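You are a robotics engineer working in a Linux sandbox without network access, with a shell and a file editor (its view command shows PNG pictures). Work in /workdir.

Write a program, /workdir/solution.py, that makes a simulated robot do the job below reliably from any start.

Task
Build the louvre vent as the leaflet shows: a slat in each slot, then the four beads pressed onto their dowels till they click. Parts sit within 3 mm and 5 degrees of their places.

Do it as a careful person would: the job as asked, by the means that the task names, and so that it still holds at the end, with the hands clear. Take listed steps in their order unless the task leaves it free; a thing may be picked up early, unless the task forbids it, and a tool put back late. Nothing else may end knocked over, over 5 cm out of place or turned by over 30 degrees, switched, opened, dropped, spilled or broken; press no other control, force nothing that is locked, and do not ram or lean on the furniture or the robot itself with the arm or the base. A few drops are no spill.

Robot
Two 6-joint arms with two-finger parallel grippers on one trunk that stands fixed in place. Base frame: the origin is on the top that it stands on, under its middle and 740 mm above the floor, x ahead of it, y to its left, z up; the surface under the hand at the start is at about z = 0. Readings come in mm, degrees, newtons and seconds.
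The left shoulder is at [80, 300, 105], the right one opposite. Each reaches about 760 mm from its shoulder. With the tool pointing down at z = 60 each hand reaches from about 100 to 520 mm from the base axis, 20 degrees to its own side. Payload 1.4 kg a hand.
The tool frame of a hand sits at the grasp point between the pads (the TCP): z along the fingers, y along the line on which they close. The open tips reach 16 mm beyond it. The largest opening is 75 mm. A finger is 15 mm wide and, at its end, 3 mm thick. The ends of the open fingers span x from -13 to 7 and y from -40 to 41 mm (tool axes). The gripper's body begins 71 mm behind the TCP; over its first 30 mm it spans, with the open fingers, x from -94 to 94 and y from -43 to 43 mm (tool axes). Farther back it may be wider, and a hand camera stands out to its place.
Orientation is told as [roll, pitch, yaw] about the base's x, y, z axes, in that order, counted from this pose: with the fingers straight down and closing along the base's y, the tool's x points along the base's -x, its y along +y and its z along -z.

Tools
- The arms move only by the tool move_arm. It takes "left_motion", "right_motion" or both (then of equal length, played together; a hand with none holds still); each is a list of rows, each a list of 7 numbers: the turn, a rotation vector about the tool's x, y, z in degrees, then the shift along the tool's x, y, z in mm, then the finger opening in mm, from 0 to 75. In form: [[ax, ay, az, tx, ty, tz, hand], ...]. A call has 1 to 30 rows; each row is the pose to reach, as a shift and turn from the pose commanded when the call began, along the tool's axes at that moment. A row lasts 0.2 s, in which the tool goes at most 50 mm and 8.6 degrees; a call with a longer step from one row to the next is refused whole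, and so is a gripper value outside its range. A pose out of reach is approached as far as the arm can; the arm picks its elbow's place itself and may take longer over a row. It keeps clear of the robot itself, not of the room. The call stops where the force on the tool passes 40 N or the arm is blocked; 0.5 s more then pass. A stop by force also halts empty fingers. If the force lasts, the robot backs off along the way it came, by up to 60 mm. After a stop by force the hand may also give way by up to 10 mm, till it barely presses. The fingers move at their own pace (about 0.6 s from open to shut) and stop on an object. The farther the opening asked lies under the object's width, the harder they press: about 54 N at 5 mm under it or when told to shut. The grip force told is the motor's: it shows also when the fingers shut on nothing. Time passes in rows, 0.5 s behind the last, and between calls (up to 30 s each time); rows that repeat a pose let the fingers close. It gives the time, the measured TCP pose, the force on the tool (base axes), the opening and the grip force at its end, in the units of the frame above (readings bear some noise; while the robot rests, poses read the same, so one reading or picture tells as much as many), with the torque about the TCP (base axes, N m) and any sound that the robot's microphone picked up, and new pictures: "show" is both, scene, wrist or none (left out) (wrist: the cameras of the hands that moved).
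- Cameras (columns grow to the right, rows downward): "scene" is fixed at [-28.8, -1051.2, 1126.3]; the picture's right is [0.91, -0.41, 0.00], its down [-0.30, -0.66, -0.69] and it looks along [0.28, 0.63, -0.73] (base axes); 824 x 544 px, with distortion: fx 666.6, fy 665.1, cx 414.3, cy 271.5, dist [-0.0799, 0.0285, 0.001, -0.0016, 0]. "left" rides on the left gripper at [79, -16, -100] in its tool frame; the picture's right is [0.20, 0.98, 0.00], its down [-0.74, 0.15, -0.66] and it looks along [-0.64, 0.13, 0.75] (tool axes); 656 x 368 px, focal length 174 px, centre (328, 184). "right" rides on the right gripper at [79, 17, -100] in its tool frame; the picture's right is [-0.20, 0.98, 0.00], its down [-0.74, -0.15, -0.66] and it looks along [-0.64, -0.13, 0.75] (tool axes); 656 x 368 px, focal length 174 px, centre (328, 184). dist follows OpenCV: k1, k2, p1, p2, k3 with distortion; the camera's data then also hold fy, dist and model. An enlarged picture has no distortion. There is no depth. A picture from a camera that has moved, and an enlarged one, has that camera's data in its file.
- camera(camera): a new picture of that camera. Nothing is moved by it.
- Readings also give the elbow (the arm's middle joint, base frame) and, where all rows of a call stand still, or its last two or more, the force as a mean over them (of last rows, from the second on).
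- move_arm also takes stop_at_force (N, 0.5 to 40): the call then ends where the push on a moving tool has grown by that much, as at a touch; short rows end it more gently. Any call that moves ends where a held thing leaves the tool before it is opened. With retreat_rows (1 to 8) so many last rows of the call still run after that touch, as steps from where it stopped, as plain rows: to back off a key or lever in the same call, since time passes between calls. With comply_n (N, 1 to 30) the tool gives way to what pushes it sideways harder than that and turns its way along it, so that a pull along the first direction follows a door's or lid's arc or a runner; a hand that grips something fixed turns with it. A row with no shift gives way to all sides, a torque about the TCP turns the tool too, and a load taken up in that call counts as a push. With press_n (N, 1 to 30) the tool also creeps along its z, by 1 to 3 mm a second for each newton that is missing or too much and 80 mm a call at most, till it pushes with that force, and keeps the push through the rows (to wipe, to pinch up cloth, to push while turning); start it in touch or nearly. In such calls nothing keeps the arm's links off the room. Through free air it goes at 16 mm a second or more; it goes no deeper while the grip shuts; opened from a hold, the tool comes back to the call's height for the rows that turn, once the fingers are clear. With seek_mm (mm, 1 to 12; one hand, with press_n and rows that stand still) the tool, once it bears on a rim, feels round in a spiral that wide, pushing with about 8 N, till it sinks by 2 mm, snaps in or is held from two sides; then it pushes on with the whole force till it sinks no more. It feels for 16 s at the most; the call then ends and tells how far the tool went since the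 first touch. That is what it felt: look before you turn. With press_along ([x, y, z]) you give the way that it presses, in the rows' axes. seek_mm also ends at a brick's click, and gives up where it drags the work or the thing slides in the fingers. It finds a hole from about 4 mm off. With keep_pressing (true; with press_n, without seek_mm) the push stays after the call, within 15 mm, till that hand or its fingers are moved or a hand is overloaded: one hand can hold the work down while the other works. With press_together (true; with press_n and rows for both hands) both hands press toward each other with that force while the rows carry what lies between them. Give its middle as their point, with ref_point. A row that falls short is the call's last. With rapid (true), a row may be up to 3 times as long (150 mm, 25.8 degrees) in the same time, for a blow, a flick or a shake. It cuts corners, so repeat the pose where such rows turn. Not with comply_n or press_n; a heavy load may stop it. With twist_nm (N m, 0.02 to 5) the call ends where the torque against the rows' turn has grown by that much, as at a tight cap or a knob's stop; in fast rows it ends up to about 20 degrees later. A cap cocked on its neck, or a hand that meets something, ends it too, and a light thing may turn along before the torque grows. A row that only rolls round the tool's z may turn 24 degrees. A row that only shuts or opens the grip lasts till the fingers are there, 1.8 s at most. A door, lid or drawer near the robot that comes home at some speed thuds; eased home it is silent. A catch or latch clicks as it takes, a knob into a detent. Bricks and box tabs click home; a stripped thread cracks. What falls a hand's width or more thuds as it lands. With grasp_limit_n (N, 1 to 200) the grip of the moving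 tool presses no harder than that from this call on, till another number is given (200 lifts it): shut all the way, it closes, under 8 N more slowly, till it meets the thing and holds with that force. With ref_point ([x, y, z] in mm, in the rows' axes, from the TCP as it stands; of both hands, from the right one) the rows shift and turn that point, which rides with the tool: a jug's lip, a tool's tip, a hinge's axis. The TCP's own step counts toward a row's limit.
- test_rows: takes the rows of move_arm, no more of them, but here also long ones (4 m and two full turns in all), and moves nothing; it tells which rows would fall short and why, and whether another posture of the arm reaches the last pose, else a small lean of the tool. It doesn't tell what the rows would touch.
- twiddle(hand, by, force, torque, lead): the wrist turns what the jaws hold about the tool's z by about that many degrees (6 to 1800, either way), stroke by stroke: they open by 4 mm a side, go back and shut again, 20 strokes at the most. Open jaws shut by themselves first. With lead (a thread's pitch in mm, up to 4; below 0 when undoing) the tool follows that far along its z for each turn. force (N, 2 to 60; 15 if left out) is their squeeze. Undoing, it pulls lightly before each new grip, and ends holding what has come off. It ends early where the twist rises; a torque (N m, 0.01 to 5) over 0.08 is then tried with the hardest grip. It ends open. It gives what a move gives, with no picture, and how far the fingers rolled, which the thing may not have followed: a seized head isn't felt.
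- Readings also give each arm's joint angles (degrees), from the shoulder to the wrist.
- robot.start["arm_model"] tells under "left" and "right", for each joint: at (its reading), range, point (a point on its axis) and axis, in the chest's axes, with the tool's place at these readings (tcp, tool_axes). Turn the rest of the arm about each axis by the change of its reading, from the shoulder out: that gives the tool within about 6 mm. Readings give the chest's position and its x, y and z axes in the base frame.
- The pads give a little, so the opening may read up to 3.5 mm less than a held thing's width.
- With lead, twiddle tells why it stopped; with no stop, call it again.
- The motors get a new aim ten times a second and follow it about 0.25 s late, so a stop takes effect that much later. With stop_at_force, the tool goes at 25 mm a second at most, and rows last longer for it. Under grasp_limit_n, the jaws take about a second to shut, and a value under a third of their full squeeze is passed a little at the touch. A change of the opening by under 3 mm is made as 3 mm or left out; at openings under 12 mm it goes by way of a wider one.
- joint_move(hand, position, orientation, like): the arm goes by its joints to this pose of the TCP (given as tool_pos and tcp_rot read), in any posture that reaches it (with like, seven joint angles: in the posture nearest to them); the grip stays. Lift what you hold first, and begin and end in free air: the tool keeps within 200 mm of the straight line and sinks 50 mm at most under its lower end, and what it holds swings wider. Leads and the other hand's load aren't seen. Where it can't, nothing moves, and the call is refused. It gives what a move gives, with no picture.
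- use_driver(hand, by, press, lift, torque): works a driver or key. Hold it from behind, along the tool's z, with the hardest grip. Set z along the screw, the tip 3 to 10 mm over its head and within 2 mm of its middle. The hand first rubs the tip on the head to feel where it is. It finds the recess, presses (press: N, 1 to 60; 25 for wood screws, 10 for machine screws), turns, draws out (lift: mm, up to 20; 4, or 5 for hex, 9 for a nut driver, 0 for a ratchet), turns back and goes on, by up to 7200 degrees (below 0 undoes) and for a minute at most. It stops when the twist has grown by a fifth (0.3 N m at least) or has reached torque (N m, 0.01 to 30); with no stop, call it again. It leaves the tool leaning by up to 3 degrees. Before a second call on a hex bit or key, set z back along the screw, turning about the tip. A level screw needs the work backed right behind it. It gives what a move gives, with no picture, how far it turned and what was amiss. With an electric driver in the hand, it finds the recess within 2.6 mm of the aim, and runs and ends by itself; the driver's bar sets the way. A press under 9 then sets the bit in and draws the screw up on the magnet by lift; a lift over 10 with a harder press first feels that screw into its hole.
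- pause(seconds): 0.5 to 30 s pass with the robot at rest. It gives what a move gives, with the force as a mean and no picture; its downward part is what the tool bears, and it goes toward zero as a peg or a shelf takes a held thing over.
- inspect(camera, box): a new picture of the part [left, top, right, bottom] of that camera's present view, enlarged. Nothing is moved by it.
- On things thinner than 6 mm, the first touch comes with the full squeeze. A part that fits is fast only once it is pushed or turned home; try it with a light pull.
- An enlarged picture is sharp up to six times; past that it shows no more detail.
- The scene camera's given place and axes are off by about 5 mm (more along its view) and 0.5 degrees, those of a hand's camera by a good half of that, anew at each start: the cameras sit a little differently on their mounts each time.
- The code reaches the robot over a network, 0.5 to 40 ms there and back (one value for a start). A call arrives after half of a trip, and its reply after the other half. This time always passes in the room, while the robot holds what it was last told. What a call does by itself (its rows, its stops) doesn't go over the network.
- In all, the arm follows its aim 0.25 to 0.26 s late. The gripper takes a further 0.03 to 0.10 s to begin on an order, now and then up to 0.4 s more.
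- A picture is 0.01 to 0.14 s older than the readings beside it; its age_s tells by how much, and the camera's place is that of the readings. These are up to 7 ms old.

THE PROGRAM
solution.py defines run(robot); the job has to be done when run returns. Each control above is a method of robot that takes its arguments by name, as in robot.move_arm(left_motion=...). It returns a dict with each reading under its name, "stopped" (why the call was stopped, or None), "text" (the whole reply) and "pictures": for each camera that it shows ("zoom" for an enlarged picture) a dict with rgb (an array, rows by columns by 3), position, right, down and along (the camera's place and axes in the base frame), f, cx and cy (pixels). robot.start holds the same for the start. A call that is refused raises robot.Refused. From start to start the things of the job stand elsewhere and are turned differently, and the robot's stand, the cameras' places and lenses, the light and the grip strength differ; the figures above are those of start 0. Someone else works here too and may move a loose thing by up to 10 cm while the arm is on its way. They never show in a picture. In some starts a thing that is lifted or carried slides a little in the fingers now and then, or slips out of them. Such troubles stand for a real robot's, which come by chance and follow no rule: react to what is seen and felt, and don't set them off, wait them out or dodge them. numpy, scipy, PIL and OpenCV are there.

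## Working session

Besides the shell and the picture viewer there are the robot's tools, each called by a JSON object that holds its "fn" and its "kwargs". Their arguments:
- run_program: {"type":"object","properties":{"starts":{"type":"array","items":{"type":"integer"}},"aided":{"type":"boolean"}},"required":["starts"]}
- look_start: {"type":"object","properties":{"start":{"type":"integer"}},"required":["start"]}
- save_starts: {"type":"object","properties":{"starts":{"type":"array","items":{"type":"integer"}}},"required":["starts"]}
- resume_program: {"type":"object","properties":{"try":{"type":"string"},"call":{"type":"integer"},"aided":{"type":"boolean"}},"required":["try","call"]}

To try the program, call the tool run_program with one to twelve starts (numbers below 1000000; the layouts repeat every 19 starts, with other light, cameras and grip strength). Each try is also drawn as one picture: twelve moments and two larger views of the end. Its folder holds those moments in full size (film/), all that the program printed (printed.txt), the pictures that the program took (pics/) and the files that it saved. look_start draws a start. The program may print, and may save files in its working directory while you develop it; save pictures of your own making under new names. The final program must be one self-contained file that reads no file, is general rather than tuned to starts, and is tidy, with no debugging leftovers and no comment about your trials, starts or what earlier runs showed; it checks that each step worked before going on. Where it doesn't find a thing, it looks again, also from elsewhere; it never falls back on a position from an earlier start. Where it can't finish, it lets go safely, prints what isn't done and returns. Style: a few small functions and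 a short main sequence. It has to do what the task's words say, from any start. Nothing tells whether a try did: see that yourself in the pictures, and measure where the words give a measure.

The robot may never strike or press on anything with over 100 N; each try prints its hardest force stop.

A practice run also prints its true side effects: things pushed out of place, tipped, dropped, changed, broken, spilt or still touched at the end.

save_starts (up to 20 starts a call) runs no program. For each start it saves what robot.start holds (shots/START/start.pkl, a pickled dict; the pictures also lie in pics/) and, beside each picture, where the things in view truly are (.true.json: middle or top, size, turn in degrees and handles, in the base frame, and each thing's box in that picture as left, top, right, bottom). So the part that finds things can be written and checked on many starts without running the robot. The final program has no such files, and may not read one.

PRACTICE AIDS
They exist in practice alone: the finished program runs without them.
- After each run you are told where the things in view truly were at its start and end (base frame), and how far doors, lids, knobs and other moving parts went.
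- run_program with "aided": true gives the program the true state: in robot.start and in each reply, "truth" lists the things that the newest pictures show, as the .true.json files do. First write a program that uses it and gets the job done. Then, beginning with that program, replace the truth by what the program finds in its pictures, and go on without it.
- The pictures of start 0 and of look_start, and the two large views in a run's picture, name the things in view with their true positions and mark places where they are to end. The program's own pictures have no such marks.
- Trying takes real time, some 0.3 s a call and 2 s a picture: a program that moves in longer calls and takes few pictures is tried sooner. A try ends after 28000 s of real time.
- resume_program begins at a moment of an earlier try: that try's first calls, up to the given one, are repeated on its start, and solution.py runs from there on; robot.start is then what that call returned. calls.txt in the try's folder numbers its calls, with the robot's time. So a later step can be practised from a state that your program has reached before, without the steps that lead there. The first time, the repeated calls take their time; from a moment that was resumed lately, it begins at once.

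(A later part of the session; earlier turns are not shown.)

```bash
cd /workdir/dev/p; cat d_kin.py e_arm.py f_plan.py
```

```text
# ---------------------------------------------------------------- arm kinematics

SHOULDER, UPPER_ARM, FOREARM, BEND, WRIST, HAND = (20, 0, 105), 264, 252.2, 13.76, 74, (43.3, 0, 166.6)
LIMITS = np.array([[-140, -88, 2, -88, -88, -118], [140, 118, 175, 88, 88, 118]])
AXES = EZ, EY, EY, EY, EX, EZ
LINKS = pose(SHOULDER), along(EZ, UPPER_ARM), along(turned(about(EY, -BEND), EZ), FOREARM), along(EZ, WRIST), pose(), pose(HAND)


def links(q):
    """The poses of the arm's links over its foot, the last being the tool's."""
    return list(itertools.accumulate((about(a, q[..., j]) @ LINKS[j] for j, a in enumerate(AXES)), np.matmul))


def joints(tool):
    """The joint angles for tool poses over the arm's foot; the elbow is straightened past its limit out of reach."""
    wrist = apply(tool, -np.array(HAND))
    heading = np.arctan2(wrist[..., 1], wrist[..., 0])
    R = about(EZ, -np.degrees(heading)) @ tool
    pitch = np.pi - np.arctan2(R[..., 0, 2], -R[..., 2, 2])
    out = np.hypot(wrist[..., 0], wrist[..., 1]) - SHOULDER[0] - WRIST * np.sin(pitch)
    up = wrist[..., 2] - SHOULDER[2] - WRIST * np.cos(pitch)
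    fold = np.arccos(np.clip((out ** 2 + up ** 2 - UPPER_ARM ** 2 - FOREARM ** 2) / (2 * UPPER_ARM * FOREARM), -1, 1))
    lean = np.arctan2(out, up) - np.arctan2(FOREARM * np.sin(fold), UPPER_ARM + FOREARM * np.cos(fold))
    elbow = np.where(fold > .3, fold + np.radians(BEND), 0)
    return np.degrees(np.stack([heading, lean, elbow, pitch - lean - elbow, -np.arcsin(R[..., 1, 2].clip(-1, 1)),
                                np.arctan2(R[..., 1, 0], R[..., 1, 1])], -1))


def leeway(q):
    return np.minimum(q - LIMITS[0], LIMITS[1] - q).min(-1)


def levers(q):
    """For each joint, the lever on which the hand's weight hangs, in metres."""
    chain = links(q)
    return np.stack([np.cross(turned(M, a), chain[-1][..., :3, 3] / 2 + chain[-2][..., :3, 3] / 2 - before[..., :3, 3])[..., 2]
                     for a, M, before in zip(AXES, chain, [pose()] + chain)], -1) / 1000


# ---------------------------------------------------------------- an arm that learns its own errors

DOWN = about(EY, 180)
FRICTION = np.array([.14, .22, .16, .62, .66, .62])  # how far each motor trails its command
PLAY = np.array([.18, .03, .03, .02, .11, .08])  # how far each link trails its motor
QUIVER = np.array([.25, .28, .3, .65, .75, .7])
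# The errors: the foot's pose, then for each joint its offset, its sag, and a rest that changes with the posture.
ERRORS = spread(10, 10, 2, .5, .5, 1, *[2] * 6, *[4] * 6, *[.2] * 6)
READING = spread(.1, .1, .1, .05, .05, .05)


class Thing:
    """A shape with its pose on the bench and the doubt about it, in its own axes."""

    def __init__(self, shape, M=pose(), doubt=READING):
        self.shape, self.pose, self.doubt = shape, M, doubt

    @property
    def solids(self):
        return placed(self.pose, self.shape.solids)

    def parts(self):
        """What can be picked up here."""
        return [self]

    def give(self, part):
        pass


class Holder(Thing):
    def __init__(self, grooves):
        self.half, self.places = 21 * grooves - 5, tuple(42 * np.arange(grooves) - 21 * (grooves - 1))
        super().__init__(holder_shape(self.half, self.places))

    def parts(self):
        return [Thing(SLAT, self.pose @ pose((0, y, 28))) for y in self.places]

    def give(self, part):
        self.places = tuple(y for y in self.places if abs(y - apply(inv(self.pose), part.pose[:3, 3])[1]) > 21)
        self.shape = holder_shape(self.half, self.places)


class Arm:
    def __init__(self, robot, side, sign):
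        self.robot, self.side, self.sign = robot, side, sign
        self.foot = pose((60, 300 * sign, 0))
        self.errors, self.doubt = np.zeros(24), ERRORS
        self.motors, self.q = np.zeros((2, 6))
        self.read(robot.start)
        self.aim, self.gap = self.motors, self.opening
        self.eye = inv(self.tool()) @ View(robot.start["pictures"][side]).camera
        self.load, self.grip, self.clicks = None, None, 0

    def read(self, reply, path=()):
        """Takes in the readings; the path that led to them tells on which side of its play each link rests."""
        for aim in path:
            self.motors = self.motors.clip(aim - 1.5 * FRICTION, aim + 1.5 * FRICTION)
            self.q = self.q.clip(self.motors - PLAY, self.motors + PLAY)
        turn = Rotation.from_euler("xyz", reply[self.side + "_tcp_rot"], degrees=True).as_rotvec(degrees=True)
        self.motors = joints(inv(self.foot) @ pose(reply[self.side + "_tool_pos"], turn) @ DOWN)
        self.q = self.q.clip(self.motors - PLAY, self.motors + PLAY)
        self.opening = reply[self.side + "_opening"]

    def bend(self, q, errors):
        return errors[..., 6:12] + errors[..., 12:18] * levers(q) + errors[..., 18:]

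    def chain(self, q, errors=None):
        errors = self.errors if errors is None else errors
        return [self.foot @ untwist(errors[..., :6]) @ M for M in links(q + self.bend(q, errors))]

    def tool(self, q=None):
        """Where the tool truly is at these joint readings."""
        return self.chain(self.q if q is None else q)[-1]

    def solve(self, tool):
        true = joints(inv(self.foot @ untwist(self.errors[:6])) @ tool)
        return true - self.bend(true - self.errors[6:12], self.errors)

    def play(self, postures, gap=None, **options):
        """Moves through the postures; gives the last reply, which is that of a stop if there was one."""
        self.gap = self.gap if gap is None else gap
        path, before = [self.aim], self.q
        for q in postures:
            steps = links(np.linspace(path[-1], q, 9))[-1]
            steps = twist(inv(steps[:-1]) @ steps[1:])
            count = 8 * max(norm(steps[:, :3], axis=1).max() / 40, norm(steps[:, 3:], axis=1).max() / 7)
            path.extend(np.linspace(path[-1], q, int(count) + 2)[1:])
        for i in range(1, len(path), 30):
            part = np.array(path[i:i + 30])
            rows = np.roll(twist(inv(links(self.aim)[-1]) @ links(part)[-1]), 3, axis=1)
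            reply = self.robot.move_arm(**{self.side + "_motion": np.c_[rows, [self.gap] * len(rows)].tolist()}, **options)
            self.read(reply, () if reply["stopped"] else part)
            self.clicks += any(sound in str(reply.get("heard")) for sound in ("snap", "click"))
            self.aim = self.motors if reply["stopped"] or "out of reach" in reply["text"] else part[-1]
            if reply["stopped"]:
                break
        keep = np.r_[np.ones(18), np.full(6, np.exp(-norm(self.q - before) / 40))]
        self.errors, self.doubt = self.errors * keep, self.doubt * np.outer(keep, keep) + ERRORS * (1 - keep ** 2)
        if self.load:
            self.load.pose = self.tool() @ self.grip
            if self.opening < 1.5:
                part, self.load = self.load, None
                raise Lost(part, "slipped out of the fingers")
        return reply

    def line(self, goal, speed=60):
        """Postures that lead the tool straight toward the goal as far as it reaches, each joint led by what its friction takes."""
        start = self.tool()
        way = twist(inv(start) @ goal)
        count = int(max(norm(way[:3]), 3 * norm(way[3:])) / speed * 5) + 2
        path = self.solve(start @ untwist(np.outer(np.linspace(0, 1, count), way)))
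        path = path[np.cumsum(leeway(path) < 0) == 0]
        if len(path) < 2:
            raise Trouble(f"the {self.side} arm is at the end of its reach")
        leads = itertools.accumulate(np.diff(path, axis=0), lambda lead, step: (lead + 6 * step).clip(-FRICTION - PLAY, FRICTION + PLAY),
                                     initial=self.aim - self.q)
        return (path + list(leads))[1:]

    def slide(self, goal, speed=60, gap=None, **options):
        return self.play(self.line(goal, speed), gap, **options)

    def settle(self, goal, shake=2.5):
        """Comes to rest at a goal nearby, in free air: a fading quiver takes the joints' friction out."""
        for _ in range(3):
            q = self.solve(goal)
            quiver = np.arange(shake, .55, -.18)
            self.play([q + QUIVER * size * (-1) ** i for i, size in enumerate(quiver)] + [q])
            close = (abs(twist(inv(goal) @ self.tool())) < (1.3, 1.3, 1.3, .5, .5, .5)).all()
            self.aim = self.aim + (self.q - self.aim) * (.25 if close else .8)
            if close:
                break
        if norm(goal[:3, 3] - self.tool()[:3, 3]) > 6:
            raise Trouble(f"the {self.side} hand doesn't get there")

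    def fingers(self, gap, **options):
        return self.play([self.aim] * 3, gap, **options)

    def view(self, box=(0, 0, 656, 368)):
        return View(self.robot.inspect(camera=self.side, box=list(box))["pictures"]["zoom"])

    def find_fingers(self):
        """Finds out how the camera truly sits against the fingers."""
        M = inv(self.eye)
        mount = carried(self.eye) @ spread(3, 3, 3, .35, .35, .35) @ carried(self.eye).T
        score, x, _ = locate(self.view((164, 130, 492, 314)), hand_shape(round(self.opening, 1)), M, mount, [])
        if score > .6:
            self.eye = inv(M @ untwist(x))
        return score > .6

    def hiders(self, things):
        camera = self.tool() @ self.eye
        return placed(inv(self.eye), hand_shape(round(self.opening, 1)).solids) + placed(inv(camera), [s for t in things for s in t.solids])

    def see(self, view, thing, others, least=.45):
        """Fits a thing that is not in this hand, and learns from it where the arm and the thing are."""
        tool = self.tool()
        to_thing = carried(inv(thing.pose) @ tool)
        effect = -to_thing @ twist(inv(tool) @ self.chain(self.q, self.errors + .01 * np.eye(24))[-1]).T / .01
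        doubt = effect @ self.doubt @ effect.T + thing.doubt + to_thing @ READING @ to_thing.T
        M = inv(tool @ self.eye) @ thing.pose
        score, x, left = locate(view, thing.shape, M, doubt, self.hiders(others))
        if score < least:
            return 0
        gain, own = self.doubt @ effect.T @ inv(doubt), thing.doubt @ inv(doubt)
        self.errors, self.doubt = self.errors + gain @ x, self.doubt - gain @ (doubt - left) @ gain.T
        if thing.doubt.any():
            thing.pose = self.tool() @ self.eye @ M @ untwist(x)
            thing.doubt = thing.doubt - own @ (doubt - left) @ own.T
        if self.load:
            self.load.pose = self.tool() @ self.grip
        return score

    def see_load(self, view, others):
        """Fits the thing in this hand. That it has turned or sunk between the pads has to fit better by some odds."""
        own, hiders, best = carried(inv(self.grip) @ along(EZ, 9)), self.hiders(others), (.4,)
        for slide, sink, swivel, odds in (2.5, .6, .6, 0), (2.5, .6, 10, .1), (6, 6, 10, .15):
            if best[0] < .9 - odds:
                doubt = own @ spread(slide, .3, sink, .6, swivel, .3) @ own.T
                score, x, _ = locate(view, self.load.shape, inv(self.eye) @ self.grip, doubt, hiders)
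                best = max(best, (score - odds, x), key=lambda fit: fit[0])
        if best[1:]:
            self.grip = self.grip @ untwist(best[1])
            self.load.pose = self.tool() @ self.grip
        return bool(best[1:])


# ---------------------------------------------------------------- choosing grips and ways

FIXTURES = [np.array([[0, 0, 1, 4.]])] + [solid(grid((x - r, x + r), (y - r, y + r), (0, 170)))
                                          for x, y, r in ((0, 0, 55), (60, 300, 45), (60, -300, 45))]
HOVER, DETOUR = 50, 6  # how far from a grip the hand first looks; what a hand-over costs
# Where a part belongs, at what height over that it meets the frame, and the stages of its way in.
Seat = collections.namedtuple("Seat", "shape pose entry stages")


def hand_at(seat, grip, height, slope=0, shift=0, aside=0):
    """The tool's pose with the part's near end at a height over the way in, the part sloping and shifted toward that end."""
    end = np.sign(grip[..., 0, :1])
    corner = seat.shape.half * (end * EX - EZ)
    return seat.pose @ pose(corner + end * shift * EX + aside * EY + (seat.entry + height) * EZ, end * slope * EY) @ pose(-corner) @ inv(grip)


@functools.cache
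def hand_bulk(opening, sign):
    """The hand with its camera and wrist, with a margin: its solids, and points on them."""
    wide = max(51, opening / 2 + 31)
    parts = [grid(np.linspace(-98, 15, 4), np.linspace(-wide, wide, 4), (-53, -95)), grid((-85, 0), (-42, 42), (-95, -215)),
             grid((58, 102), np.add((-22, 22), -17 * sign), (-80, -130))]
    fingers = [grid(np.linspace(back, 7, 3), np.multiply(SIDES, opening / 2 + out), [z])
               for z, back, out in np.r_[np.linspace(*FINGER[:2], 4), np.linspace(*FINGER[1:], 3)[1:]]]
    return hand_shape(opening).solids[:4] + [solid(part) for part in parts], np.concatenate(parts + fingers)


def width_in(shape, grip):
    return 2 * shape.half[abs(grip[1, :3]).argmax()]


def gap_for(shape, grip):
    """The opening that takes the thing with some room."""
    return max(width_in(shape, grip) + 9, 18)


@functools.cache
def grips_of(shape):
    """The ways to hold a bar, as its poses in the tool's axes, and how awkward each is."""
    grips, costs = [], []
    for roll, flip, offset, tilt in grid(range(0, 360, 90), (0, 180), shape.offsets, range(-50, 51, 10)):
        half = shape.half[1 if roll % 180 else 2]
        depth = min(13, 2 * half - 1.5 - 7 * abs(np.sin(np.radians(tilt))))
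        grips.append(pose((0, 0, 16), (0, tilt, 0)) @ pose((-offset, 0, half - depth)) @ DOWN @ about(EX, roll) @ about(EZ, flip))
        costs.append((tilt / 30) ** 2 + ((offset - shape.offsets[0]) / 40) ** 2 + (3 if roll % 180 else 0))
    return np.array(grips), np.array(costs)


def room(bench, arm, tools, gap, skip=(), load=False):
    """How far the hand, and with it its load if asked, stays from everything else at these tool poses."""
    things = [t for t in bench.things if t not in skip and t is not arm.load]
    other = bench.other(arm)
    solids, points = hand_bulk(round(gap), arm.sign)
    if load and arm.load:
        points = np.r_[points, apply(arm.grip, arm.load.shape.edges["at"][::6])]
    around = FIXTURES + [s for t in things for s in t.solids]
    around += [] if other in skip else placed(other.tool(), hand_bulk(round(other.opening), other.sign)[0])
    marks = np.concatenate([apply(t.pose, t.shape.edges["at"][::7]) for t in things] + [[(0, 0, -999)]])
    shoulder, elbow = (M[:, None, :3, 3] for M in arm.chain(arm.solve(tools))[:2])
    points = apply(tools, points)
    upper_arm = shoulder + (elbow - shoulder) * (((points - shoulder) * (elbow - shoulder)).sum(-1, keepdims=True) / UPPER_ARM ** 2).clip(0, 1)
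    return np.min([clearance(points, around), clearance(apply(inv(tools), marks), solids), norm(points - upper_arm, axis=-1).min(1) - 48], axis=0)


def strain(bench, arm, stations, gap, skip=()):
    """For each row of tool poses that the hand has to pass, how tight it is; infinite where it can't be done."""
    spare = leeway(arm.solve(stations)).min(1)
    cost, can = np.full(len(stations), np.inf), spare > 2
    if can.any():
        free = room(bench, arm, stations[can, 0], gap, skip)
        cost[can] = np.where(free > .5, 4 * np.exp(-spare[can] / 6) + 4 * np.exp(-free.clip(0) / 3), np.inf)
    return cost + bench.whim * RANDOM.random(len(cost))


def picking(bench, arm, thing):
    """The cost of taking the thing up with each of its grips."""
    grips, cost = grips_of(thing.shape)
    tools = thing.pose @ inv(grips)
    cost = np.where(abs(tools[:, 2, 1]) < .75, cost, np.inf) + 3 * abs(tools[:, 2, 1])
    stations = np.stack([tools, along(EZ, 25) @ tools, tools @ along(EZ, -HOVER)], 1)
    gaps = np.array([gap_for(thing.shape, grip) for grip in grips])
    for gap in set(gaps):
        some = (gaps == gap) & (tools[:, 2, 2] < -.4) & np.isfinite(cost)
        cost[(gaps == gap) & ~some] = np.inf
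        cost[some] += strain(bench, arm, stations[some], gap, [bench.other(arm)])
    return cost


def placing(bench, arm, shape, grips, seat, skip=()):
    """The cost of putting a thing held by each grip at its seat, for each of its turns that look alike."""
    ways = (grips[:, None] @ shape.alike).reshape(-1, 4, 4)
    cost = np.full(len(ways), np.inf)
    some = (abs(ways[:, 1, 1]) > .95) & (ways[:, 2, 2] < -.4)
    stations = np.stack([hand_at(seat, ways[some], *stage) for stage in seat.stages[::-1]], 1)
    cost[some] = strain(bench, arm, stations, 2 * shape.half[1] + 8, [bench.other(arm), *skip])
    cost += (shape is SLAT) * ((5 * ways[:, 0, 2]) ** 2 + 14 * (abs(ways[:, 0, 3] + 15) > 23))
    return cost.reshape(len(grips), -1)


def onward(bench, arm, shape, seat, skip=()):
    """The cost of placing the thing from each grip, and that of passing it to the other hand first."""
    grips, cost = grips_of(shape)
    own, other = (placing(bench, hand, shape, grips, seat, skip).min(1) for hand in (arm, bench.other(arm)))
    return own, DETOUR + cost + min((cost + other).min(), DETOUR + (cost + own).min())


def plan_pick(bench, arms, sources, seat):
    """The cheapest way to get a part for the seat: the arm, where the part is, the part and the grip."""
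    best = (np.inf,)
    for arm in arms:
        rest = np.minimum(*onward(bench, arm, seat.shape, seat, sources * (len(sources) == 1)))
        for source, part in ((source, part) for source in sources for part in source.parts() if part.shape is seat.shape):
            cost = picking(bench, arm, part) + rest + norm(part.pose[:3, 3] - seat.pose[:3, 3]) / 500
            best = min(best, (cost.min(), arm, source, part, grips_of(seat.shape)[0][cost.argmin()]), key=lambda plan: plan[0])
    if np.isinf(best[0]):
        raise Trouble(f"no {seat.shape.name} can be reached")
    return best[1:]


MEETINGS = np.array([pose((x, y, z), (0, 0, yaw)) @ about(EX, roll) for x, y, z, yaw, roll in
                     grid((240, 300, 360), (-50, 0, 50), (150, 210), (-20, 0, 20, 160, 180, 200), range(0, 360, 30))])


def plan_meeting(bench, giver, seat):
    """Where the other hand can best take the giver's load, and with which grip."""
    taker, thing = bench.other(giver), giver.load
    grips, cost = grips_of(thing.shape)
    cost = cost + np.minimum(*onward(bench, taker, thing.shape, seat, [thing]))
    solids, points = hand_bulk(round(giver.opening + 12), giver.sign)
    for i, grip in enumerate(grips):
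        own_solids, own_points = hand_bulk(round(gap_for(thing.shape, grip)), taker.sign)
        M = np.array([giver.grip @ inv(grip) @ along(EZ, -back) for back in (0, 20)])
        free = min(clearance(apply(M, own_points), solids + placed(giver.grip, thing.shape.solids)).min() + 2,
                   clearance(apply(inv(M), points), own_solids).min())
        cost[i] += np.inf if free < 5 else 4 * np.exp(-free / 8)
    giving = strain(bench, giver, MEETINGS[:, None] @ inv(giver.grip) @ along(EZ, [0, -HOVER]), giver.opening + 12, [taker])
    places, best = np.argsort(giving)[:min(250, np.isfinite(giving).sum())], (np.inf,)
    for i in np.argsort(cost)[:40]:
        if cost[i] < best[0] and len(places):
            stations = MEETINGS[places, None] @ inv(grips[i]) @ along(EZ, [0, -HOVER])
            total = cost[i] + giving[places] + strain(bench, taker, stations, gap_for(thing.shape, grips[i]), [giver, thing])
            best = min(best, (total.min(), MEETINGS[places[total.argmin()]], grips[i]), key=lambda plan: plan[0])
    if np.isinf(best[0]):
        raise Trouble(f"the hands can't pass the {thing.shape.name}")
    return best[1:]


def plan_look(bench, arm, point, turn, distance):
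    """A pose within reach that points the tool at a place, as near as can be to the wanted turn and distance."""
    changes = RANDOM.normal(size=(1500, 6)) * np.linspace(0, 2, 1500)[:, None]
    tools = pose(point, turn) @ about(EZ, changes[:, 2] * 50) @ pose(turn=changes[:, :3] * (20, 20, 0)) @ DOWN
    tools = tools @ pose(changes[:, 3:] * (.08, .25, 0) * distance) @ along(EZ, -distance - abs(changes[:, 5]) * 80)
    cost = norm(changes, axis=1) + strain(bench, arm, along(EZ, [-25, 0]) @ tools[:, None], 40) + 9 * (tools[:, 2, 3] < 95)
    if np.isinf(cost.min()):
        raise Trouble("there is no place to look from")
    return tools[cost.argmin()]


def plan_press(bench, spot):
    """The arm and the tool pose that best set the shut fingertips on a spot, against its z."""
    yaw, tilt = grid(range(0, 360, 30), range(-30, 31, 10)).T
    tools = spot @ about(EZ, yaw) @ about(EY, tilt) @ DOWN @ along(EZ, -16)
    stations = along(spot[:3, 2], [12, 35]) @ tools[:, None]
    costs = np.array([(tilt / 15) ** 2 + strain(bench, arm, stations, 0, [bench.other(arm)]) + norm(arm.tool() - spot) / 400 for arm in bench.arms])
    if np.isinf(costs.min()):
        raise Trouble("no hand can press there")
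    i, k = np.unravel_index(costs.argmin(), costs.shape)
    return bench.arms[i], tools[k]


def plan_aside(bench, arm):
    """A free place on the bench to lay the load down."""
    shape = arm.load.shape
    rest = min(about(EX, [0, 90, 180, 270]), key=lambda roll: (roll @ inv(arm.grip))[2, 2])
    rest = along(EZ, abs(rest[2, :3]) @ shape.half) @ rest
    x, y, yaw = grid(range(140, 560, 30), range(-600, 601, 30), range(0, 360, 30)).T
    places = along(EX, x) @ along(EY, y) @ about(EZ, yaw) @ rest
    solids = FIXTURES[1:] + [s for t in bench.things if t is not arm.load for s in t.solids]
    free = clearance(apply(places, np.linspace(-EX, EX, 9) * shape.half), solids)
    places, free = places[free > 35], free[free > 35]
    cost = strain(bench, arm, along(EZ, [2, HOVER]) @ places[:, None] @ inv(arm.grip), gap_for(shape, arm.grip))
    cost += norm(places[:, :3, 3] - arm.load.pose[:3, 3], axis=1) / 200 + 150 / free
    if np.isinf(cost.min(initial=np.inf)):
        raise Trouble("there is no free place on the bench")
    return places[cost.argmin()]


def plan_way(bench, arm, goal):
    """Postures from here to the goal posture, in an arch just wide enough to clear everything."""
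    count = int(abs(goal - arm.q).max() / 4) + 6
    t = (1 - np.cos(np.linspace(0, np.pi, count)))[:, None] / 2
    arches = [(0, -height, -height * ahead, 0, 0, 0) for height, ahead in grid((0, 6, 14, 25, 40), (0, .6, -.6))]
    best = (-np.inf,)
    for arch in arches + list(RANDOM.normal((0, -20, 0, 0, 0, 0), 15, (60, 6))):
        way = (arm.q + (goal - arm.q) * t + np.sin(np.pi * t) ** .7 * arch).clip(LIMITS[0] + 1, LIMITS[1] - 1)
        tools = arm.tool(way)
        free = room(bench, arm, tools, max(arm.gap, arm.opening), load=True)
        need = np.minimum(*[free[end] - 3 + .25 * norm(tools[:, :3, 3] - tools[end, :3, 3], axis=1) for end in (0, -1)])
        best = max(best, ((free - need.clip(max=22)).min(), free.min() - min(free[0], free[-1], 3), way[1:]), key=lambda plan: plan[0])
        if best[0] >= 0:
            break
    if best[1] < -3:
        raise Trouble("there is no free way")
    return best[2]
```

```bash
cd /workdir/dev/p; cat g_bench.py h_skills.py i_main.py
```

```text
# ---------------------------------------------------------------- getting about and finding things

LYING = spread(8, 8, .3, .3, .3, 2)
LOOKOUTS = [(x, s * y) for x, y in ((250, 600), (300, 120), (480, 400), (300, 380), (480, 120)) for s in SIDES]


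class Bench:
    """The arms and what is known of the things: those in place, those found elsewhere and those to be looked for."""

    def __init__(self, robot):
        self.robot, self.arms = robot, [Arm(robot, "left", 1), Arm(robot, "right", -1)]
        self.frame, self.fixed, self.loose, self.lost = None, [], [], []
        self.whim = 0  # how much chance goes into the plans, so that one that failed isn't simply repeated

    @property
    def things(self):
        return self.fixed + self.loose

    @property
    def clicks(self):
        return sum(arm.clicks for arm in self.arms)

    def other(self, arm):
        return self.arms[arm is self.arms[0]]

    def around(self, arm, *skip):
        """All that may hide something from this arm's camera."""
        other = self.other(arm)
        return [t for t in self.things if t not in skip] + [Thing(hand_shape(round(other.opening)), other.tool())]

    def lose(self, thing):
        if thing in self.loose:
            self.loose.remove(thing)
            self.lost.append(thing)


def travel(bench, arm, goal, gap=None):
    """Goes to a posture or a tool pose through free air."""
    goal = arm.solve(goal) if goal.ndim > 1 else goal
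    if abs(goal - arm.aim).max() > 2 and arm.play(plan_way(bench, arm, goal), gap)["stopped"]:
        raise Trouble(f"the {arm.side} arm was stopped on its way")


def park(bench, arm):
    travel(bench, arm, np.array([85 * arm.sign, -8, 105, 78, 0, 0]))


def look_at(bench, arm, point, turn=(0, 0, 0), distance=90):
    park(bench, bench.other(arm))
    travel(bench, arm, plan_look(bench, arm, point, turn, distance), 18)


def overview(bench, place):
    """Pictures, each with its camera's pose: the scene with the arms parked, or with one hand looking down on a place."""
    pictures = []
    with contextlib.suppress(Trouble):
        if place is None:
            for arm in bench.arms:
                park(bench, arm)
        else:
            arm = bench.arms[int(place[1] < 0)]
            look_at(bench, arm, (*place, 0), (0, 0, 0), 170)
            pictures = [(arm.view(), arm.tool() @ arm.eye)] if bench.frame else []
    view = View(bench.robot.inspect(camera="scene", box=[0, 0, 824, 544])["pictures"]["zoom"])
    return pictures + [(view, view.camera)]


def vacant(bench, shape, M):
    """Whether no known thing already stands there."""
    points = apply(M, shape.edges["at"][::4] * .8)[:, None]
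    return (clearance(points, [s for t in bench.things for s in t.solids] + FIXTURES[1:]) < 0).mean() < .2


def sightings(bench, thing, view, camera):
    """Where in a picture the thing may be resting on the bench: for each place a score, a pose and its doubt."""
    hiders = placed(inv(camera), [s for t in bench.things for s in t.solids])
    yaws = np.degrees(np.arctan2(thing.pose[1, 0], thing.pose[0, 0])) + np.arange(-90, 90, 2.5)
    for pattern in thing.shape.patterns:
        own, rest = carried(inv(pattern.rest)), pattern.rest
        doubt = own @ spread(pattern.slack, pattern.slack, 2 + pattern.slack / 5, .4, .4, 1.5) @ own.T
        for M in [M for M in spots(view, camera, pattern, yaws) if vacant(bench, thing.shape, M @ rest)][:7]:
            score, x, _ = locate(view, thing.shape, inv(camera) @ M @ rest, doubt, hiders)
            M = M @ untwist(inv(own) @ x * (1, 1, 0, 0, 0, 1)) @ rest
            yield score * view.shows(apply(inv(camera) @ M, thing.shape.edges["at"])).mean(), M, own @ LYING @ own.T


def survey(bench):
    """Looks for each lost thing till it shows clearly: from above where it seems to be, then all over the bench."""
    pictures, visited = overview(bench, None) if bench.lost else [], []
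    for thing in list(bench.lost):
        found = []
        for k, picture in enumerate(pictures, 1):
            found = sorted([*found, *sightings(bench, thing, *picture)], key=lambda sighting: -sighting[0])
            if found and found[0][0] > thing.shape.sure:
                break
            hints = [M[:2, 3] for score, M, _ in found[:3] if score > .55] + LOOKOUTS
            places = [place for place in hints if all(norm(np.subtract(place, old)) > 90 for old in visited)]
            if k == len(pictures) and places:
                visited.append(places[0])
                pictures += overview(bench, places[0])
        if found and found[0][0] > .7 * thing.shape.sure:
            thing.pose, thing.doubt = found[0][1:]
            bench.lost.remove(thing)
            bench.loose.append(thing)


def calibrate(bench, arm, frame):
    """Looks at the frame from several sides, so that the arm learns where it truly is, and which way the slots slant."""
    scores = []
    for turn in itertools.islice(itertools.cycle([(0, 0, 0), (30, 0, 0), (0, -15, -70 * arm.sign), (-20, -20, 30 * arm.sign)]), 8):
        look_at(bench, arm, apply(frame.pose, (0, 50 * arm.sign, FRAME_TOP)), turn)
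        view, others = arm.view(), bench.around(arm, frame)
        if not bench.frame:
            frame.pose = max(frame.pose @ about(EZ, [0, 180]), key=lambda M: copy.copy(arm).see(view, Thing(FRAME, M, frame.doubt), others))
        scores.append(arm.see(view, frame, others, least=.6))
        bench.frame = frame if any(scores) else bench.frame
        if np.count_nonzero(scores) == 3:
            return
    raise Trouble(f"the {arm.side} hand's camera doesn't make out the frame")


def get_bearings(bench):
    """Finds the frame and the leaflet, calibrates the arms and finds the parts."""
    for arm in bench.arms:
        arm.slide(along(EZ, 15) @ arm.tool(), gap=50)
        park(bench, arm)
        any(arm.find_fingers() for _ in range(2))
    frame = Thing(FRAME)
    bench.lost = [Thing(LEAFLET), frame]
    survey(bench)
    if frame in bench.lost:
        raise Trouble("the frame is not to be seen")
    bench.fixed, bench.loose = bench.loose, []
    frame.doubt = 0 * LYING
    for arm in sorted(bench.arms, key=lambda arm: norm(arm.foot - frame.pose)):
        calibrate(bench, arm, frame)
    bench.lost = [Holder(5), Holder(4)] + [Thing(shape) for shape in (LONG_BEAD, LONG_BEAD, SHORT_BEAD, SHORT_BEAD)]
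    survey(bench)


# ---------------------------------------------------------------- handling parts

def sight(bench, arm, thing):
    in_hand = thing is bench.other(arm).load
    if not arm.see(arm.view(), thing, bench.around(arm, thing), least=.4 if in_hand else .7):
        raise Lost(thing, "is not where it was")


def inspect_load(bench, arm):
    if not any(arm.see_load(arm.view(), bench.around(arm, arm.load)) for _ in range(2)):
        raise Trouble(f"the {arm.load.shape.name} doesn't show in the hand")


def close_in(bench, arm, source, part, grip):
    """Comes at a part by sight of what it is in, and shuts the fingers on it; or else draws back."""
    def tool_at(distance):
        return source.pose @ hold @ along(EZ, -distance)
    hold, gap = inv(source.pose) @ part.pose @ inv(grip), gap_for(part.shape, grip)
    arm.slide(tool_at(26), gap=gap)
    sight(bench, arm, source)
    arm.settle(tool_at(22))
    if not arm.slide(tool_at(0), 25, stop_at_force=20)["stopped"]:
        arm.settle(tool_at(0), 1.5)
        arm.fingers(0)
        if -4.5 < arm.opening - width_in(part.shape, grip) < 2.5:
            arm.load, arm.grip = part, grip
            return
        arm.fingers(max(gap, arm.opening + 8))
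    arm.slide(tool_at(HOVER))
    raise Lost(source, "couldn't be gripped")


def let_go(arm, back):
    """Opens the fingers and draws them back."""
    arm.load = None
    arm.fingers(max(arm.opening + 11, 18))
    arm.slide(along(back, 35) @ arm.tool())


def take(bench, sources, seat):
    """Picks up a part for the seat, and gives the arm that holds it."""
    arm, source, part, grip = plan_pick(bench, bench.arms, sources, seat)
    park(bench, bench.other(arm))
    travel(bench, arm, part.pose @ inv(grip) @ along(EZ, -HOVER), gap_for(part.shape, grip))
    sight(bench, arm, source)
    arm, source, part, grip = plan_pick(bench, [arm], [source], seat)
    travel(bench, arm, part.pose @ inv(grip) @ along(EZ, -HOVER))
    close_in(bench, arm, source, part, grip)
    if part is not source:
        source.give(part)
        bench.loose.append(part)
    arm.slide(along(EZ, HOVER) @ arm.tool())
    inspect_load(bench, arm)
    return arm


def set_aside(bench, arm):
    """Lays the load down at a free place."""
    part, place = arm.load, plan_aside(bench, arm)
    travel(bench, arm, along(EZ, HOVER) @ place @ inv(arm.grip))
    arm.slide(place @ inv(arm.grip), 25, stop_at_force=15)
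    let_go(arm, EZ)
    part.pose, part.doubt = place, spread(3, 3, 3, 1, 1, 1)


def hand_over(bench, giver, seat):
    """Passes the load to the other hand, and gives that arm."""
    taker, part = bench.other(giver), giver.load
    meeting, grip = plan_meeting(bench, giver, seat)
    travel(bench, giver, meeting @ inv(giver.grip))
    inspect_load(bench, giver)
    travel(bench, taker, part.pose @ inv(grip) @ along(EZ, -HOVER), gap_for(part.shape, grip))
    part.doubt = spread(4, 4, 4, 2, 2, 2)
    sight(bench, taker, part)
    close_in(bench, taker, part, part, grip)
    let_go(giver, -giver.tool()[:3, 2])
    park(bench, giver)
    inspect_load(bench, taker)
    return taker


def misfit(shape, goal, M):
    """For both ends of a part, how far they are from where the goal has them: along it, beside it and above it."""
    ends = shape.half * [(-.8, 0, -1), (.8, 0, -1)]
    return (apply(inv(goal) @ M, ends) - ends).T


def gauge(bench, arm, goal, check_grip=False):
    """How far the load is from where this tool pose would have it."""
    view, meant = arm.view(), goal @ arm.grip
    if check_grip and not arm.see_load(view, bench.around(arm, arm.load)):
        raise Trouble(f"the {arm.load.shape.name} doesn't show in the hand")
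    if not arm.see(view, bench.frame, bench.around(arm, bench.frame)):
        raise Trouble("the frame doesn't show")
    return misfit(arm.load.shape, meant, arm.load.pose)


def drops_home(arm, seat):
    """Lets the slat drop its last bit and feels whether it has gone down; if it hasn't, it is held again."""
    part, goal = arm.load, hand_at(seat, arm.grip, *seat.stages[-1])
    just_over = along(seat.pose[:3, 2], SLAT.half[2] + 5 - apply(inv(seat.pose) @ goal, 16 * EZ)[2]) @ goal
    for _ in range(2):
        arm.slide(goal, 20, stop_at_force=20)
        if misfit(SLAT, goal @ arm.grip, part.pose)[2].mean() > 10:
            break
        arm.load = None
        arm.fingers(18)
        arm.slide(just_over, 20)
        arm.fingers(0)
        if arm.opening < 1.5:
            return True
        arm.load = part


def slot_in(bench, arm, seat):
    """Dips the slat's near end into its slot, leans it on the slot's end, then works the other end in."""
    dip, slope, shift = seat.stages[1]
    for height, allowed in zip((13, 7, 4, 3.5, 3, 2.5), (0, 0, 1.2, 1.2, 1.4, 1.8)):
        goal = hand_at(seat, arm.grip, height, slope, shift)
        arm.slide(goal, 20)
        if (abs(gauge(bench, arm, goal)).T < allowed * np.array([1.5, 1, 2])).all():
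            stages = [(height, slope, shift) for height in (1, -1, -3.5, dip)] + [(dip, slope / k, 1.8) for k in (1, 2, 4)]
            for stage in stages + [(dip, .7, 3, 1.5), (dip, 0, 3, -1.5), (dip - 3, 0, 0)]:
                arm.slide(hand_at(seat, arm.grip, *stage), 15, stop_at_force=25)
            return drops_home(arm, seat)


def peg_on(bench, arm, seat):
    """Brings the bead to rest just over its dowels, then wiggles it onto them."""
    for height, allowed in zip((10, 4, 4, 4, 4, 4), (0, .8, .8, 1, 1.2, 1.5)):
        goal = hand_at(seat, arm.grip, height)
        arm.settle(goal)
        if norm(gauge(bench, arm, goal, True)[:2], axis=0).max() < allowed:
            stages = [(-1.5 - k / 4, 0, *turned(about(EZ, 150 * k), min(k, 1.5) * EX)[:2]) for k in range(9)]
            for stage in stages + seat.stages[-1:]:
                goal = hand_at(seat, arm.grip, *stage)
                arm.slide(goal, 15, stop_at_force=25)
            return abs(gauge(bench, arm, goal, True)).max() < 4.5


def offer(bench, arm, seat):
    """Lines the load up with its seat by sight, and lowers it in; or else draws it back."""
    park(bench, bench.other(arm))
    travel(bench, arm, hand_at(seat, arm.grip, *seat.stages[0]) @ along(EY, -10 * arm.sign))
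    gauge(bench, arm, arm.tool(), True)
    try:
        if not (slot_in if seat.shape is SLAT else peg_on)(bench, arm, seat):
            raise Trouble(f"the {seat.shape.name} didn't go in")
    except Trouble:
        height = apply(inv(seat.pose), (arm.tool() @ arm.grip)[:3, 3])[2]
        arm.slide(along(seat.pose[:3, 2], seat.entry + 35 - height) @ arm.tool(), 30)
        raise


def heights_in(bench, arm, part, seat):
    """Looks at a part that was let go, and tells how far its ends stand above the seat."""
    look_at(bench, arm, seat.pose[:3, 3], (0, 0, 0), 75)
    view = arm.view()
    part.pose, part.doubt = seat.pose @ along(EZ, 2), spread(1.5, 1, 7, 2, 2, .7)
    arm.see(view, bench.frame, bench.around(arm, bench.frame))
    if not arm.see(view, part, bench.around(arm, part)):
        raise Lost(part, "is not in its seat")
    off = misfit(seat.shape, seat.pose, part.pose)
    if abs(off[:2]).max() > 3.5 or off[2].max() > seat.entry - 5:
        raise Trouble(f"the {seat.shape.name} lies beside its seat")
    return off[2]


def press(bench, spot, give, force):
    """Pushes with the shut fingertips on a spot that should give way by so much."""
    arm, tool = plan_press(bench, spot)
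    up = spot[:3, 2]
    park(bench, bench.other(arm))
    travel(bench, arm, along(up, 35) @ tool, 0)
    arm.see(arm.view(), bench.frame, bench.around(arm, bench.frame))
    arm.settle(along(up, 12) @ tool)
    arm.slide(along(up, -give - force * .7) @ tool, 10, stop_at_force=force)
    arm.slide(along(up, 35) @ tool)


def drive_home(bench, arm, part, seat, clicks):
    """Presses a bead till it clicks, and a slat if it has stuck on its way down."""
    for force in 25, 32, 38, None:
        heights = heights_in(bench, arm, part, seat)
        if heights.max() < 2.8 and (seat.shape is SLAT or bench.clicks > clicks):
            return
        if force and seat.shape is SLAT:
            press(bench, part.pose @ pose((30 * np.sign(heights[1] - heights[0]), 0, 18)), heights.mean(), force / 2)
        elif force:
            press(bench, seat.pose @ along(EZ, 7), 1, force)
    raise Trouble(f"the {seat.shape.name} doesn't go home")


# ---------------------------------------------------------------- the job

LEAN = pose((0, .25, .6), (1.9, 0, 0))  # how a slat settles in its slots


def seats_in(frame):
    """All places to be filled, in the leaflet's order. A stage is a height, a slope and a shift."""
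    slots = [frame @ pose((0, y, FRAME_TOP), (SLANT, 0, 0)) @ along(EZ, -24.4) for y in SLOT_YS]
    return ([Seat(SLAT, M, 42.4, [(25, 0, -30), (-7.5, 6, -2.5), (-32,)]) for M in slots]
            + [Seat(LONG_BEAD, frame @ pose((s * 76.5, 0, 46), (0, 0, 90)), 10, [(25,), (-6,)]) for s in (1, -1)]
            + [Seat(SHORT_BEAD, frame @ pose((0, s * 177, 46)), 10, [(25,), (-6,)]) for s in SIDES])


def clear_frame(bench):
    """Takes out what lies loose in the frame's opening."""
    for part in list(bench.loose):
        if part.shape in (LONG_BEAD, SHORT_BEAD) and (abs(apply(inv(bench.frame.pose), part.pose[:3, 3])) < (65, 165, 30)).all():
            set_aside(bench, take(bench, [part], Seat(part.shape, part.pose, 60, [(0,)])))


def regrip(bench, arm, seat):
    """Passes the load from hand to hand till one holds it so that it can go into the seat, and gives that arm."""
    for patience in 3, 6, 12, 100:
        costs = placing(bench, arm, seat.shape, arm.grip[None], seat)[0]
        if costs.min() < onward(bench, arm, seat.shape, seat)[1].min() + patience:
            arm.grip = arm.grip @ seat.shape.alike[costs.argmin()]
            return arm
        arm = hand_over(bench, arm, seat)
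    raise Trouble(f"no hand gets a fit grip on the {seat.shape.name}")


def fit(bench, seat):
    """One attempt at filling a seat, from wherever the last one left off."""
    arm = next((arm for arm in bench.arms if arm.load), None)
    if not arm:
        survey(bench)
        clear_frame(bench)
        arm = take(bench, [t for t in bench.loose if any(part.shape is seat.shape for part in t.parts())], seat)
    arm = regrip(bench, arm, seat)
    part, clicks = arm.load, bench.clicks
    offer(bench, arm, seat)
    let_go(arm, seat.pose[:3, 2])
    drive_home(bench, arm, part, seat, clicks)
    bench.loose.remove(part)
    bench.frame.shape = bench.frame.shape.plus(part.shape, inv(bench.frame.pose) @ seat.pose @ (LEAN if part.shape is SLAT else pose()))


def fill(bench, seat, attempts=7):
    for attempt in range(attempts):
        bench.whim = attempt
        try:
            return fit(bench, seat)
        except Trouble as trouble:
            if attempt == attempts - 1:
                raise
            print("Trying again:", trouble)
            if isinstance(trouble, Lost) and not any(arm.load is trouble.thing for arm in bench.arms):
                bench.lose(trouble.thing)


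def wind_up(bench):
    """Lays down what is still held, and takes the hands away."""
    for arm in bench.arms:
        for step in (set_aside,) * bool(arm.load) + (park,):
            try:
                step(bench, arm)
            except (Trouble, bench.robot.Refused) as trouble:
                print(f"The {arm.side} arm stays where it is:", trouble)


def run(robot):
    bench, to_do = Bench(robot), [f"slat {k}" for k in range(1, 10)] + [f"{size} bead {k}" for size in ("long", "short") for k in (1, 2)]
    try:
        get_bearings(bench)
        for seat in seats_in(bench.frame.pose):
            fill(bench, seat)
            to_do.pop(0)
    except (Trouble, robot.Refused) as trouble:
        print(f"Stopped, as {trouble}. Not done:", ", ".join(to_do))
    wind_up(bench)
```

```bash
cd /workdir/dev; cat dbg.py hook.py exp4.py; cat lg.sh; cat feas.py; cat mock.py; cat ed.py; cat show.py
```

```text
import sys,pickle,time,glob,os
sys.path.insert(0,'/workdir/dev')
import cv2,numpy as np
np.set_printoptions(precision=2,suppress=True,linewidth=170)
def source(upto='z'): return ''.join(open(f).read() for f in sorted(glob.glob('/workdir/dev/p/*.py')) if os.path.basename(f)[0]<=upto)
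def build(upto='z'):
    import types; m=types.ModuleType('sol'); src=source(upto); fn=f'/tmp/sol_{os.getpid()}.py'; open(fn,'w').write(src); exec(compile(src,fn,'exec'),m.__dict__); return m
def load(f): return pickle.load(open(f,'rb'))
def mont(ims,cols,out,size=None):
    if size: ims=[cv2.resize(i,size,interpolation=cv2.INTER_AREA) for i in ims]
    h=max(i.shape[0] for i in ims); w=max(i.shape[1] for i in ims)
    rows=(len(ims)+cols-1)//cols; M=np.zeros((rows*h,cols*w,3),np.uint8)
    for k,i in enumerate(ims): M[k//cols*h:k//cols*h+i.shape[0],k%cols*w:k%cols*w+i.shape[1]]=i
    cv2.imwrite(out if '/' in out else '/workdir/v/'+out,M[...,::-1])
def draw(S,view,items,hiders=(),k=1,gamma=.75,text=None,r=10):
    im=cv2.resize((255*(view.rgb/255)**gamma).astype('u1'),None,fx=k,fy=k,interpolation=cv2.INTER_CUBIC)
    for (shape,M),col in zip(items,[(255,0,255),(0,255,255),(255,255,0),(0,0,255)]*5):
        for u in S.visible(view,shape,M,list(hiders))[1]: cv2.circle(im,(int(u[0]*k*16-8),int(u[1]*k*16-8)),r,col,-1,cv2.LINE_AA,4)
    if text: cv2.putText(im,text,(4,im.shape[0]-6),0,.5,(255,255,0),1,cv2.LINE_AA)
    return im
from dbg import *
import traceback
def hook(S,robot,keep=True):
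    """Logs everything to log.txt; keeps each fit in ov/."""
    os.makedirs('ov',exist_ok=True); st=dict(n=0,calls=0,t0=time.time(),pic=0,depth=0); loc=S.locate; V=S.View.__init__; f=open('log.txt','w')
    def log(*a): print(f"c{st['calls']}",' '*st['depth'],*a,file=f,flush=True)
    S.log=log
    def vinit(s,p):
        V(s,p); st['pic']+=1; s.id=st['pic']
        if keep: pickle.dump({k:(cv2.imencode('.png',v)[1] if k=='rgb' else v) for k,v in p.items()},open(f"ov/p{s.id}.pkl",'wb'))
    S.View.__init__=vinit
    def locate(view,shape,M,doubt,hiders):
        s,x,c=out=loc(view,shape,M,doubt,hiders); st['n']+=1; who=sys._getframe(1).f_code.co_name
        if who!='sightings' or s>.7: log(f"L{st['n']} p{view.id} {who} {shape.name} {s:.2f}",' '.join(f'{v:.1f}' for v in x),*(['@',np.round((view.camera@M)[:2,3])] if who=='sightings' else []))
        if keep and (who!='sightings' or s>.7): pickle.dump((view.id,shape.name,getattr(shape,'patterns',None) and [tuple(p) for p in shape.patterns],shape.edges if shape.name in('hand','holder','frame') else None,shape.solids,M,doubt,list(hiders),out),open(f"ov/{st['n']}.pkl",'wb'))
        return out
    S.locate=locate
    def desc(a):
        if isinstance(a,S.Arm): return a.side
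        if isinstance(a,S.Thing): return f'{a.shape.name}@{np.round(a.pose[:3,3]).astype(int).tolist()}'
        if isinstance(a,S.Seat): return f'seat {a.shape.name}@{np.round(a.pose[:3,3]).astype(int).tolist()}'
        if isinstance(a,np.ndarray) and a.shape==(4,4): return str(np.round(S.twist(a)).astype(int).tolist())
        if isinstance(a,np.ndarray) and a.size<8: return str(np.round(a,1).tolist()).replace(' ','')
        if isinstance(a,tuple): return ' '.join(map(desc,a))
        if isinstance(a,(float,np.floating)): return f'{a:.2f}'
        if isinstance(a,(bool,np.bool_,int,str)): return str(a)
        return ''
    def wrap(name,res):
        fn=getattr(S,name,None)
        if not fn: return
        def g(*a,**k):
            if not res: log('>',name,*filter(None,map(desc,a)),f't{time.time()-st["t0"]:.0f}'); st['depth']+=1
            try: r=fn(*a,**k)
            except S.Trouble as e:
                if not getattr(e,'told',0): log('!! TROUBLE',name,e); e.told=1
                raise
            finally:
                if not res: st['depth']-=1
            if res: log('=',name,desc(r),*([desc(a[1])] if name=='search' else []))
            return r
        setattr(S,name,g)
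    for n in 'take hand_over offer calibrate survey press fill recover set_aside clear_frame drive_home overview hunt slot_in peg_on wind_up'.split(): wrap(n,False)
    for n in 'plan_pick plan_meeting misfit'.split(): wrap(n,True)
    class R:
        start=robot.start; Refused=robot.Refused
        def __getattr__(s,k):
            fn=getattr(robot,k)
            def g(**kw):
                r=fn(**kw); st['calls']+=1; st['last']=r
                if r.get('stopped'): log('STOP',r['stopped'][:110])
                for l in r['text'].split('\n'):
                    if any(w in l.lower() for w in('short','reach','hear')): log('TXT',l[:200])
                if k=='move_arm':
                    side='left' if 'left_motion' in kw else 'right'; F=np.array(r[side+'_wrist_force'])
                    if np.linalg.norm(F)>18: log('F',side,F)
                return r
            return g
    return R(),st
import os; os.environ['OMP_NUM_THREADS']='1'
import sys; sys.path.insert(0,'/workdir/dev')
from hook import *
cv2.setNumThreads(1)
S=build()
def run(robot):
    R,st=hook(S,robot); S.print=lambda *a:(S.log('PRINT',*a),print(f"c{st['calls']}",*a))
    gb=S.get_bearings
    def g(b): gb(b); S.log('FOUND',[(t.shape.name,np.round(S.twist(t.pose)[[0,1,5]]).astype(int).tolist()) for t in b.things],[t.shape.name for t in b.lost])
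    S.get_bearings=g
    try: S.run(R)
    except Exception as e:
        if not isinstance(e,S.Trouble): S.log(traceback.format_exc()[-900:])
        print('FAIL',e)
    print(st['calls'],round(time.time()-st['t0']))
#!/bin/bash
# lg.sh run from to [exclude-regex]
grep -vE "sightings${4:+|$4}" /workdir/runs/$1/log.txt | grep -vE '> (survey|clear_frame)' | awk -v a=$2 -v b=$3 '{n=substr($1,2)+0; if(n>=a && n<=b) print}' | sed -E 's/ +/ /g; s/-?0\.0\b/0/g' | cut -c1-${W:-120}
import os; os.environ['OMP_NUM_THREADS']='1'
from dbg import *
import truth
S=build(); globals().update({k:v for k,v in S.__dict__.items() if not k.startswith('__')})
class Rb: start=load('/workdir/shots/0/start.pkl'); Refused=KeyError
def world(i,rng=None):
    b=Bench(Rb); th=truth.things(i); P=lambda t,z=0: pose((t[0],t[1],z),(0,0,t[2]))
    for a in b.arms:
        a.q=a.aim=np.array([85.*a.sign,-8,105,78,0,0])
        if rng: a.errors=np.r_[np.zeros(6),rng.normal(size=6)*1.8,rng.normal(size=6)*3,np.zeros(6)]
    b.frame=Thing(FRAME,P(th['frame'][0])); b.fixed=[b.frame,Thing(LEAFLET,P(th['leaflet'][0]))]
    for n in (5,4):
        for t in th.get(f'holder{n}',[]): h=Holder(n); h.pose=P(t); b.loose.append(h)
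    for n,sh in (('long bead',LONG_BEAD),('short bead',SHORT_BEAD)):
        b.loose+=[Thing(sh,P(t,6)) for t in th.get(n,[])]
    return b
if __name__=='__main__':
    rng=np.random.default_rng(1); N=8
    for i in map(int,sys.argv[1:]):
        R=[]
        for k in range(N):
            b=world(i,rng); parts=[p for t in b.loose for p in t.parts()]
            R.append([min(picking(b,a,p).min() for a in b.arms) for p in parts])
        R=np.array(R)
        print(i,len(parts),[(p.shape.name,p.pose[:2,3].round().tolist(),int(np.isinf(r).sum()),round(np.median(r),1)) for p,r in zip(parts,R.T) if np.isinf(r).any() or np.median(r)>3],flush=True)
"""Kinematic dry run of the planners on true or random layouts."""
from feas import *
import feas
def dry(b,verbose=False):
    st=dict(n=0,ho=0,msgs=[],cost=[])
    def play(self,postures,gap=None,**o):
        self.gap=self.gap if gap is None else gap; self.q=self.aim=self.motors=np.array(postures[-1]); st['n']+=1
        self.opening=self.gap if self.gap else (self.width if hasattr(self,'width') else 0)
        if self.load: self.load.pose=self.tool()@self.grip
        return dict(stopped=None)
    S.FRICTION=S.PLAY=np.zeros(6); S.Arm.play=play; S.Arm.view=lambda *a:None; S.Arm.see=lambda *a,**k:1; S.Arm.see_load=lambda *a:True
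    if not hasattr(S,'_ci'): S._ci,S._ho=S.close_in,S.hand_over
    def close_in(bench,arm,source,part,grip): arm.width=width_in(part.shape,grip); S._ci(bench,arm,source,part,grip)
    def ho(*a): st['ho']+=1; return S._ho(*a)
    def dh(arm,seat): arm.slide(hand_at(seat,arm.grip,*seat.stages[-1])); st['cost'].append((arm.side[0],int(round(np.degrees(np.arcsin(arm.grip[0,2])))),int(round(-arm.grip[0,3])))); return True
    def drive(bench,arm,part,seat,clicks):
        look_at(bench,arm,seat.pose[:3,3],(0,0,0),75)
        if seat.shape is not SLAT: press(bench,seat.pose@along(EZ,7),1,25)
    S.close_in,S.hand_over,S.drops_home,S.drive_home=close_in,ho,dh,drive
    S.print=lambda *a: st['msgs'].append(' '.join(map(str,a)))
    for a in b.arms: a.opening=a.gap=50; a.__dict__.pop('width',0)
    k=-1
    try:
        for k,seat in enumerate(seats_in(b.frame.pose)): fill(b,seat)
        k=13
    except Trouble as e: st['msgs'].append('FAILED '+str(e))
    wind_up(b)
    return k,st
def shuffle(b,rng,d=100):
    for t in b.loose:
        for _ in range(50):
            if (abs(apply(inv(b.frame.pose),t.pose[:3,3]))<(65,165,30)).all(): break
            u=rng.normal(size=2); M=pose((*(u/norm(u)*rng.uniform(0,d)),0))@t.pose@about(EZ,rng.uniform(-20,20)); P=apply(M,t.shape.edges['at'][::3])
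            if clearance(P,FIXTURES[1:]+[s for o in b.things if o is not t for s in o.solids])>25 and P[:,0].min()>100 and P[:,0].max()<690 and min(norm(M[:2,3]-(60,300)),norm(M[:2,3]-(60,-300)))<545: t.pose=M; break
if __name__=='__main__':
    for i in map(int,sys.argv[1:]):
        t0=time.time(); rng=np.random.default_rng(i); b=world(i,rng)
        if i>=19: shuffle(b,rng)
        k,st=dry(b); c=collections.Counter(st['cost'])
        print(i,k,'ho',st['ho'],f'{time.time()-t0:.0f}s',dict(c),dict(collections.Counter(st['msgs'])),[(t.shape.name,twist(t.pose)[[0,1,5]].round().tolist()) for t in b.loose if t.parts()] if k<13 else '',flush=True)
def sub(f,a,b,n=1):
    f='/workdir/dev/p/'+[g for g in __import__('os').listdir('/workdir/dev/p') if g.startswith(f)][0]
    s=open(f).read(); assert a in s,(f,a[:60]); open(f,'w').write(s.replace(a,b,n))
def cut(f,a,b,new):
    """replace from the start of a up to the start of b (or the end)"""
    f='/workdir/dev/p/'+[g for g in __import__('os').listdir('/workdir/dev/p') if g.startswith(f)][0]
    s=open(f).read(); i=s.index(a); j=s.index(b,i+1) if b else len(s); open(f,'w').write(s[:i]+new+s[j:])
from dbg import *
S=build('c')
def view(run,i):
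    p=load(glob.glob(f'/workdir/runs/{run}/ov/p{i}.pkl')[0]); return S.View({**p,'rgb':cv2.imdecode(p['rgb'],1)})
def get(run,n):
    i,nm,pat,edges,solids,M,doubt,hid,out=load(glob.glob(f'/workdir/runs/{run}/ov/{n}.pkl')[0])
    if edges is None: sh=getattr(S,nm.upper().replace(' ','_'))
    else: sh=S.Shape(nm); sh.edges,sh.solids=edges,solids
    return view(run,i),sh,M,doubt,hid,out
if __name__=='__main__':
    ims=[]; k=float(os.environ.get('K',1)); crop=eval(os.environ.get('C','None'))
    for n in sys.argv[2:]:
        if n[0]=='p': im=draw(S,view(sys.argv[1],n[1:]),[],k=k); s=0
        else:
            its=[get(sys.argv[1],m) for m in n.split('+')]; v,sh,M,doubt,hid,(s,x,c)=its[0]
            im=draw(S,v,[],k=k)
            for (v,sh,M,doubt,hid,(s,x,c)),col in zip(its,[(255,0,255),(0,255,255),(255,255,0)]):
                for u in S.visible(v,sh,M@S.untwist(x*(not os.environ.get('P'))),hid)[1]: cv2.circle(im,(int(u[0]*k*16-8),int(u[1]*k*16-8)),8 if k==1 else 12,col,-1,cv2.LINE_AA,4)
        if crop: im=np.ascontiguousarray(im[int(crop[1]*k):int(crop[3]*k),int(crop[0]*k):int(crop[2]*k)])
        cv2.putText(im,f'{n} {s:.2f}',(4,im.shape[0]-6),0,.5,(255,255,0),1,cv2.LINE_AA); ims.append(im)
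    mont(ims,max(1,min(len(ims),1700//ims[0].shape[1])),'a.png')
```

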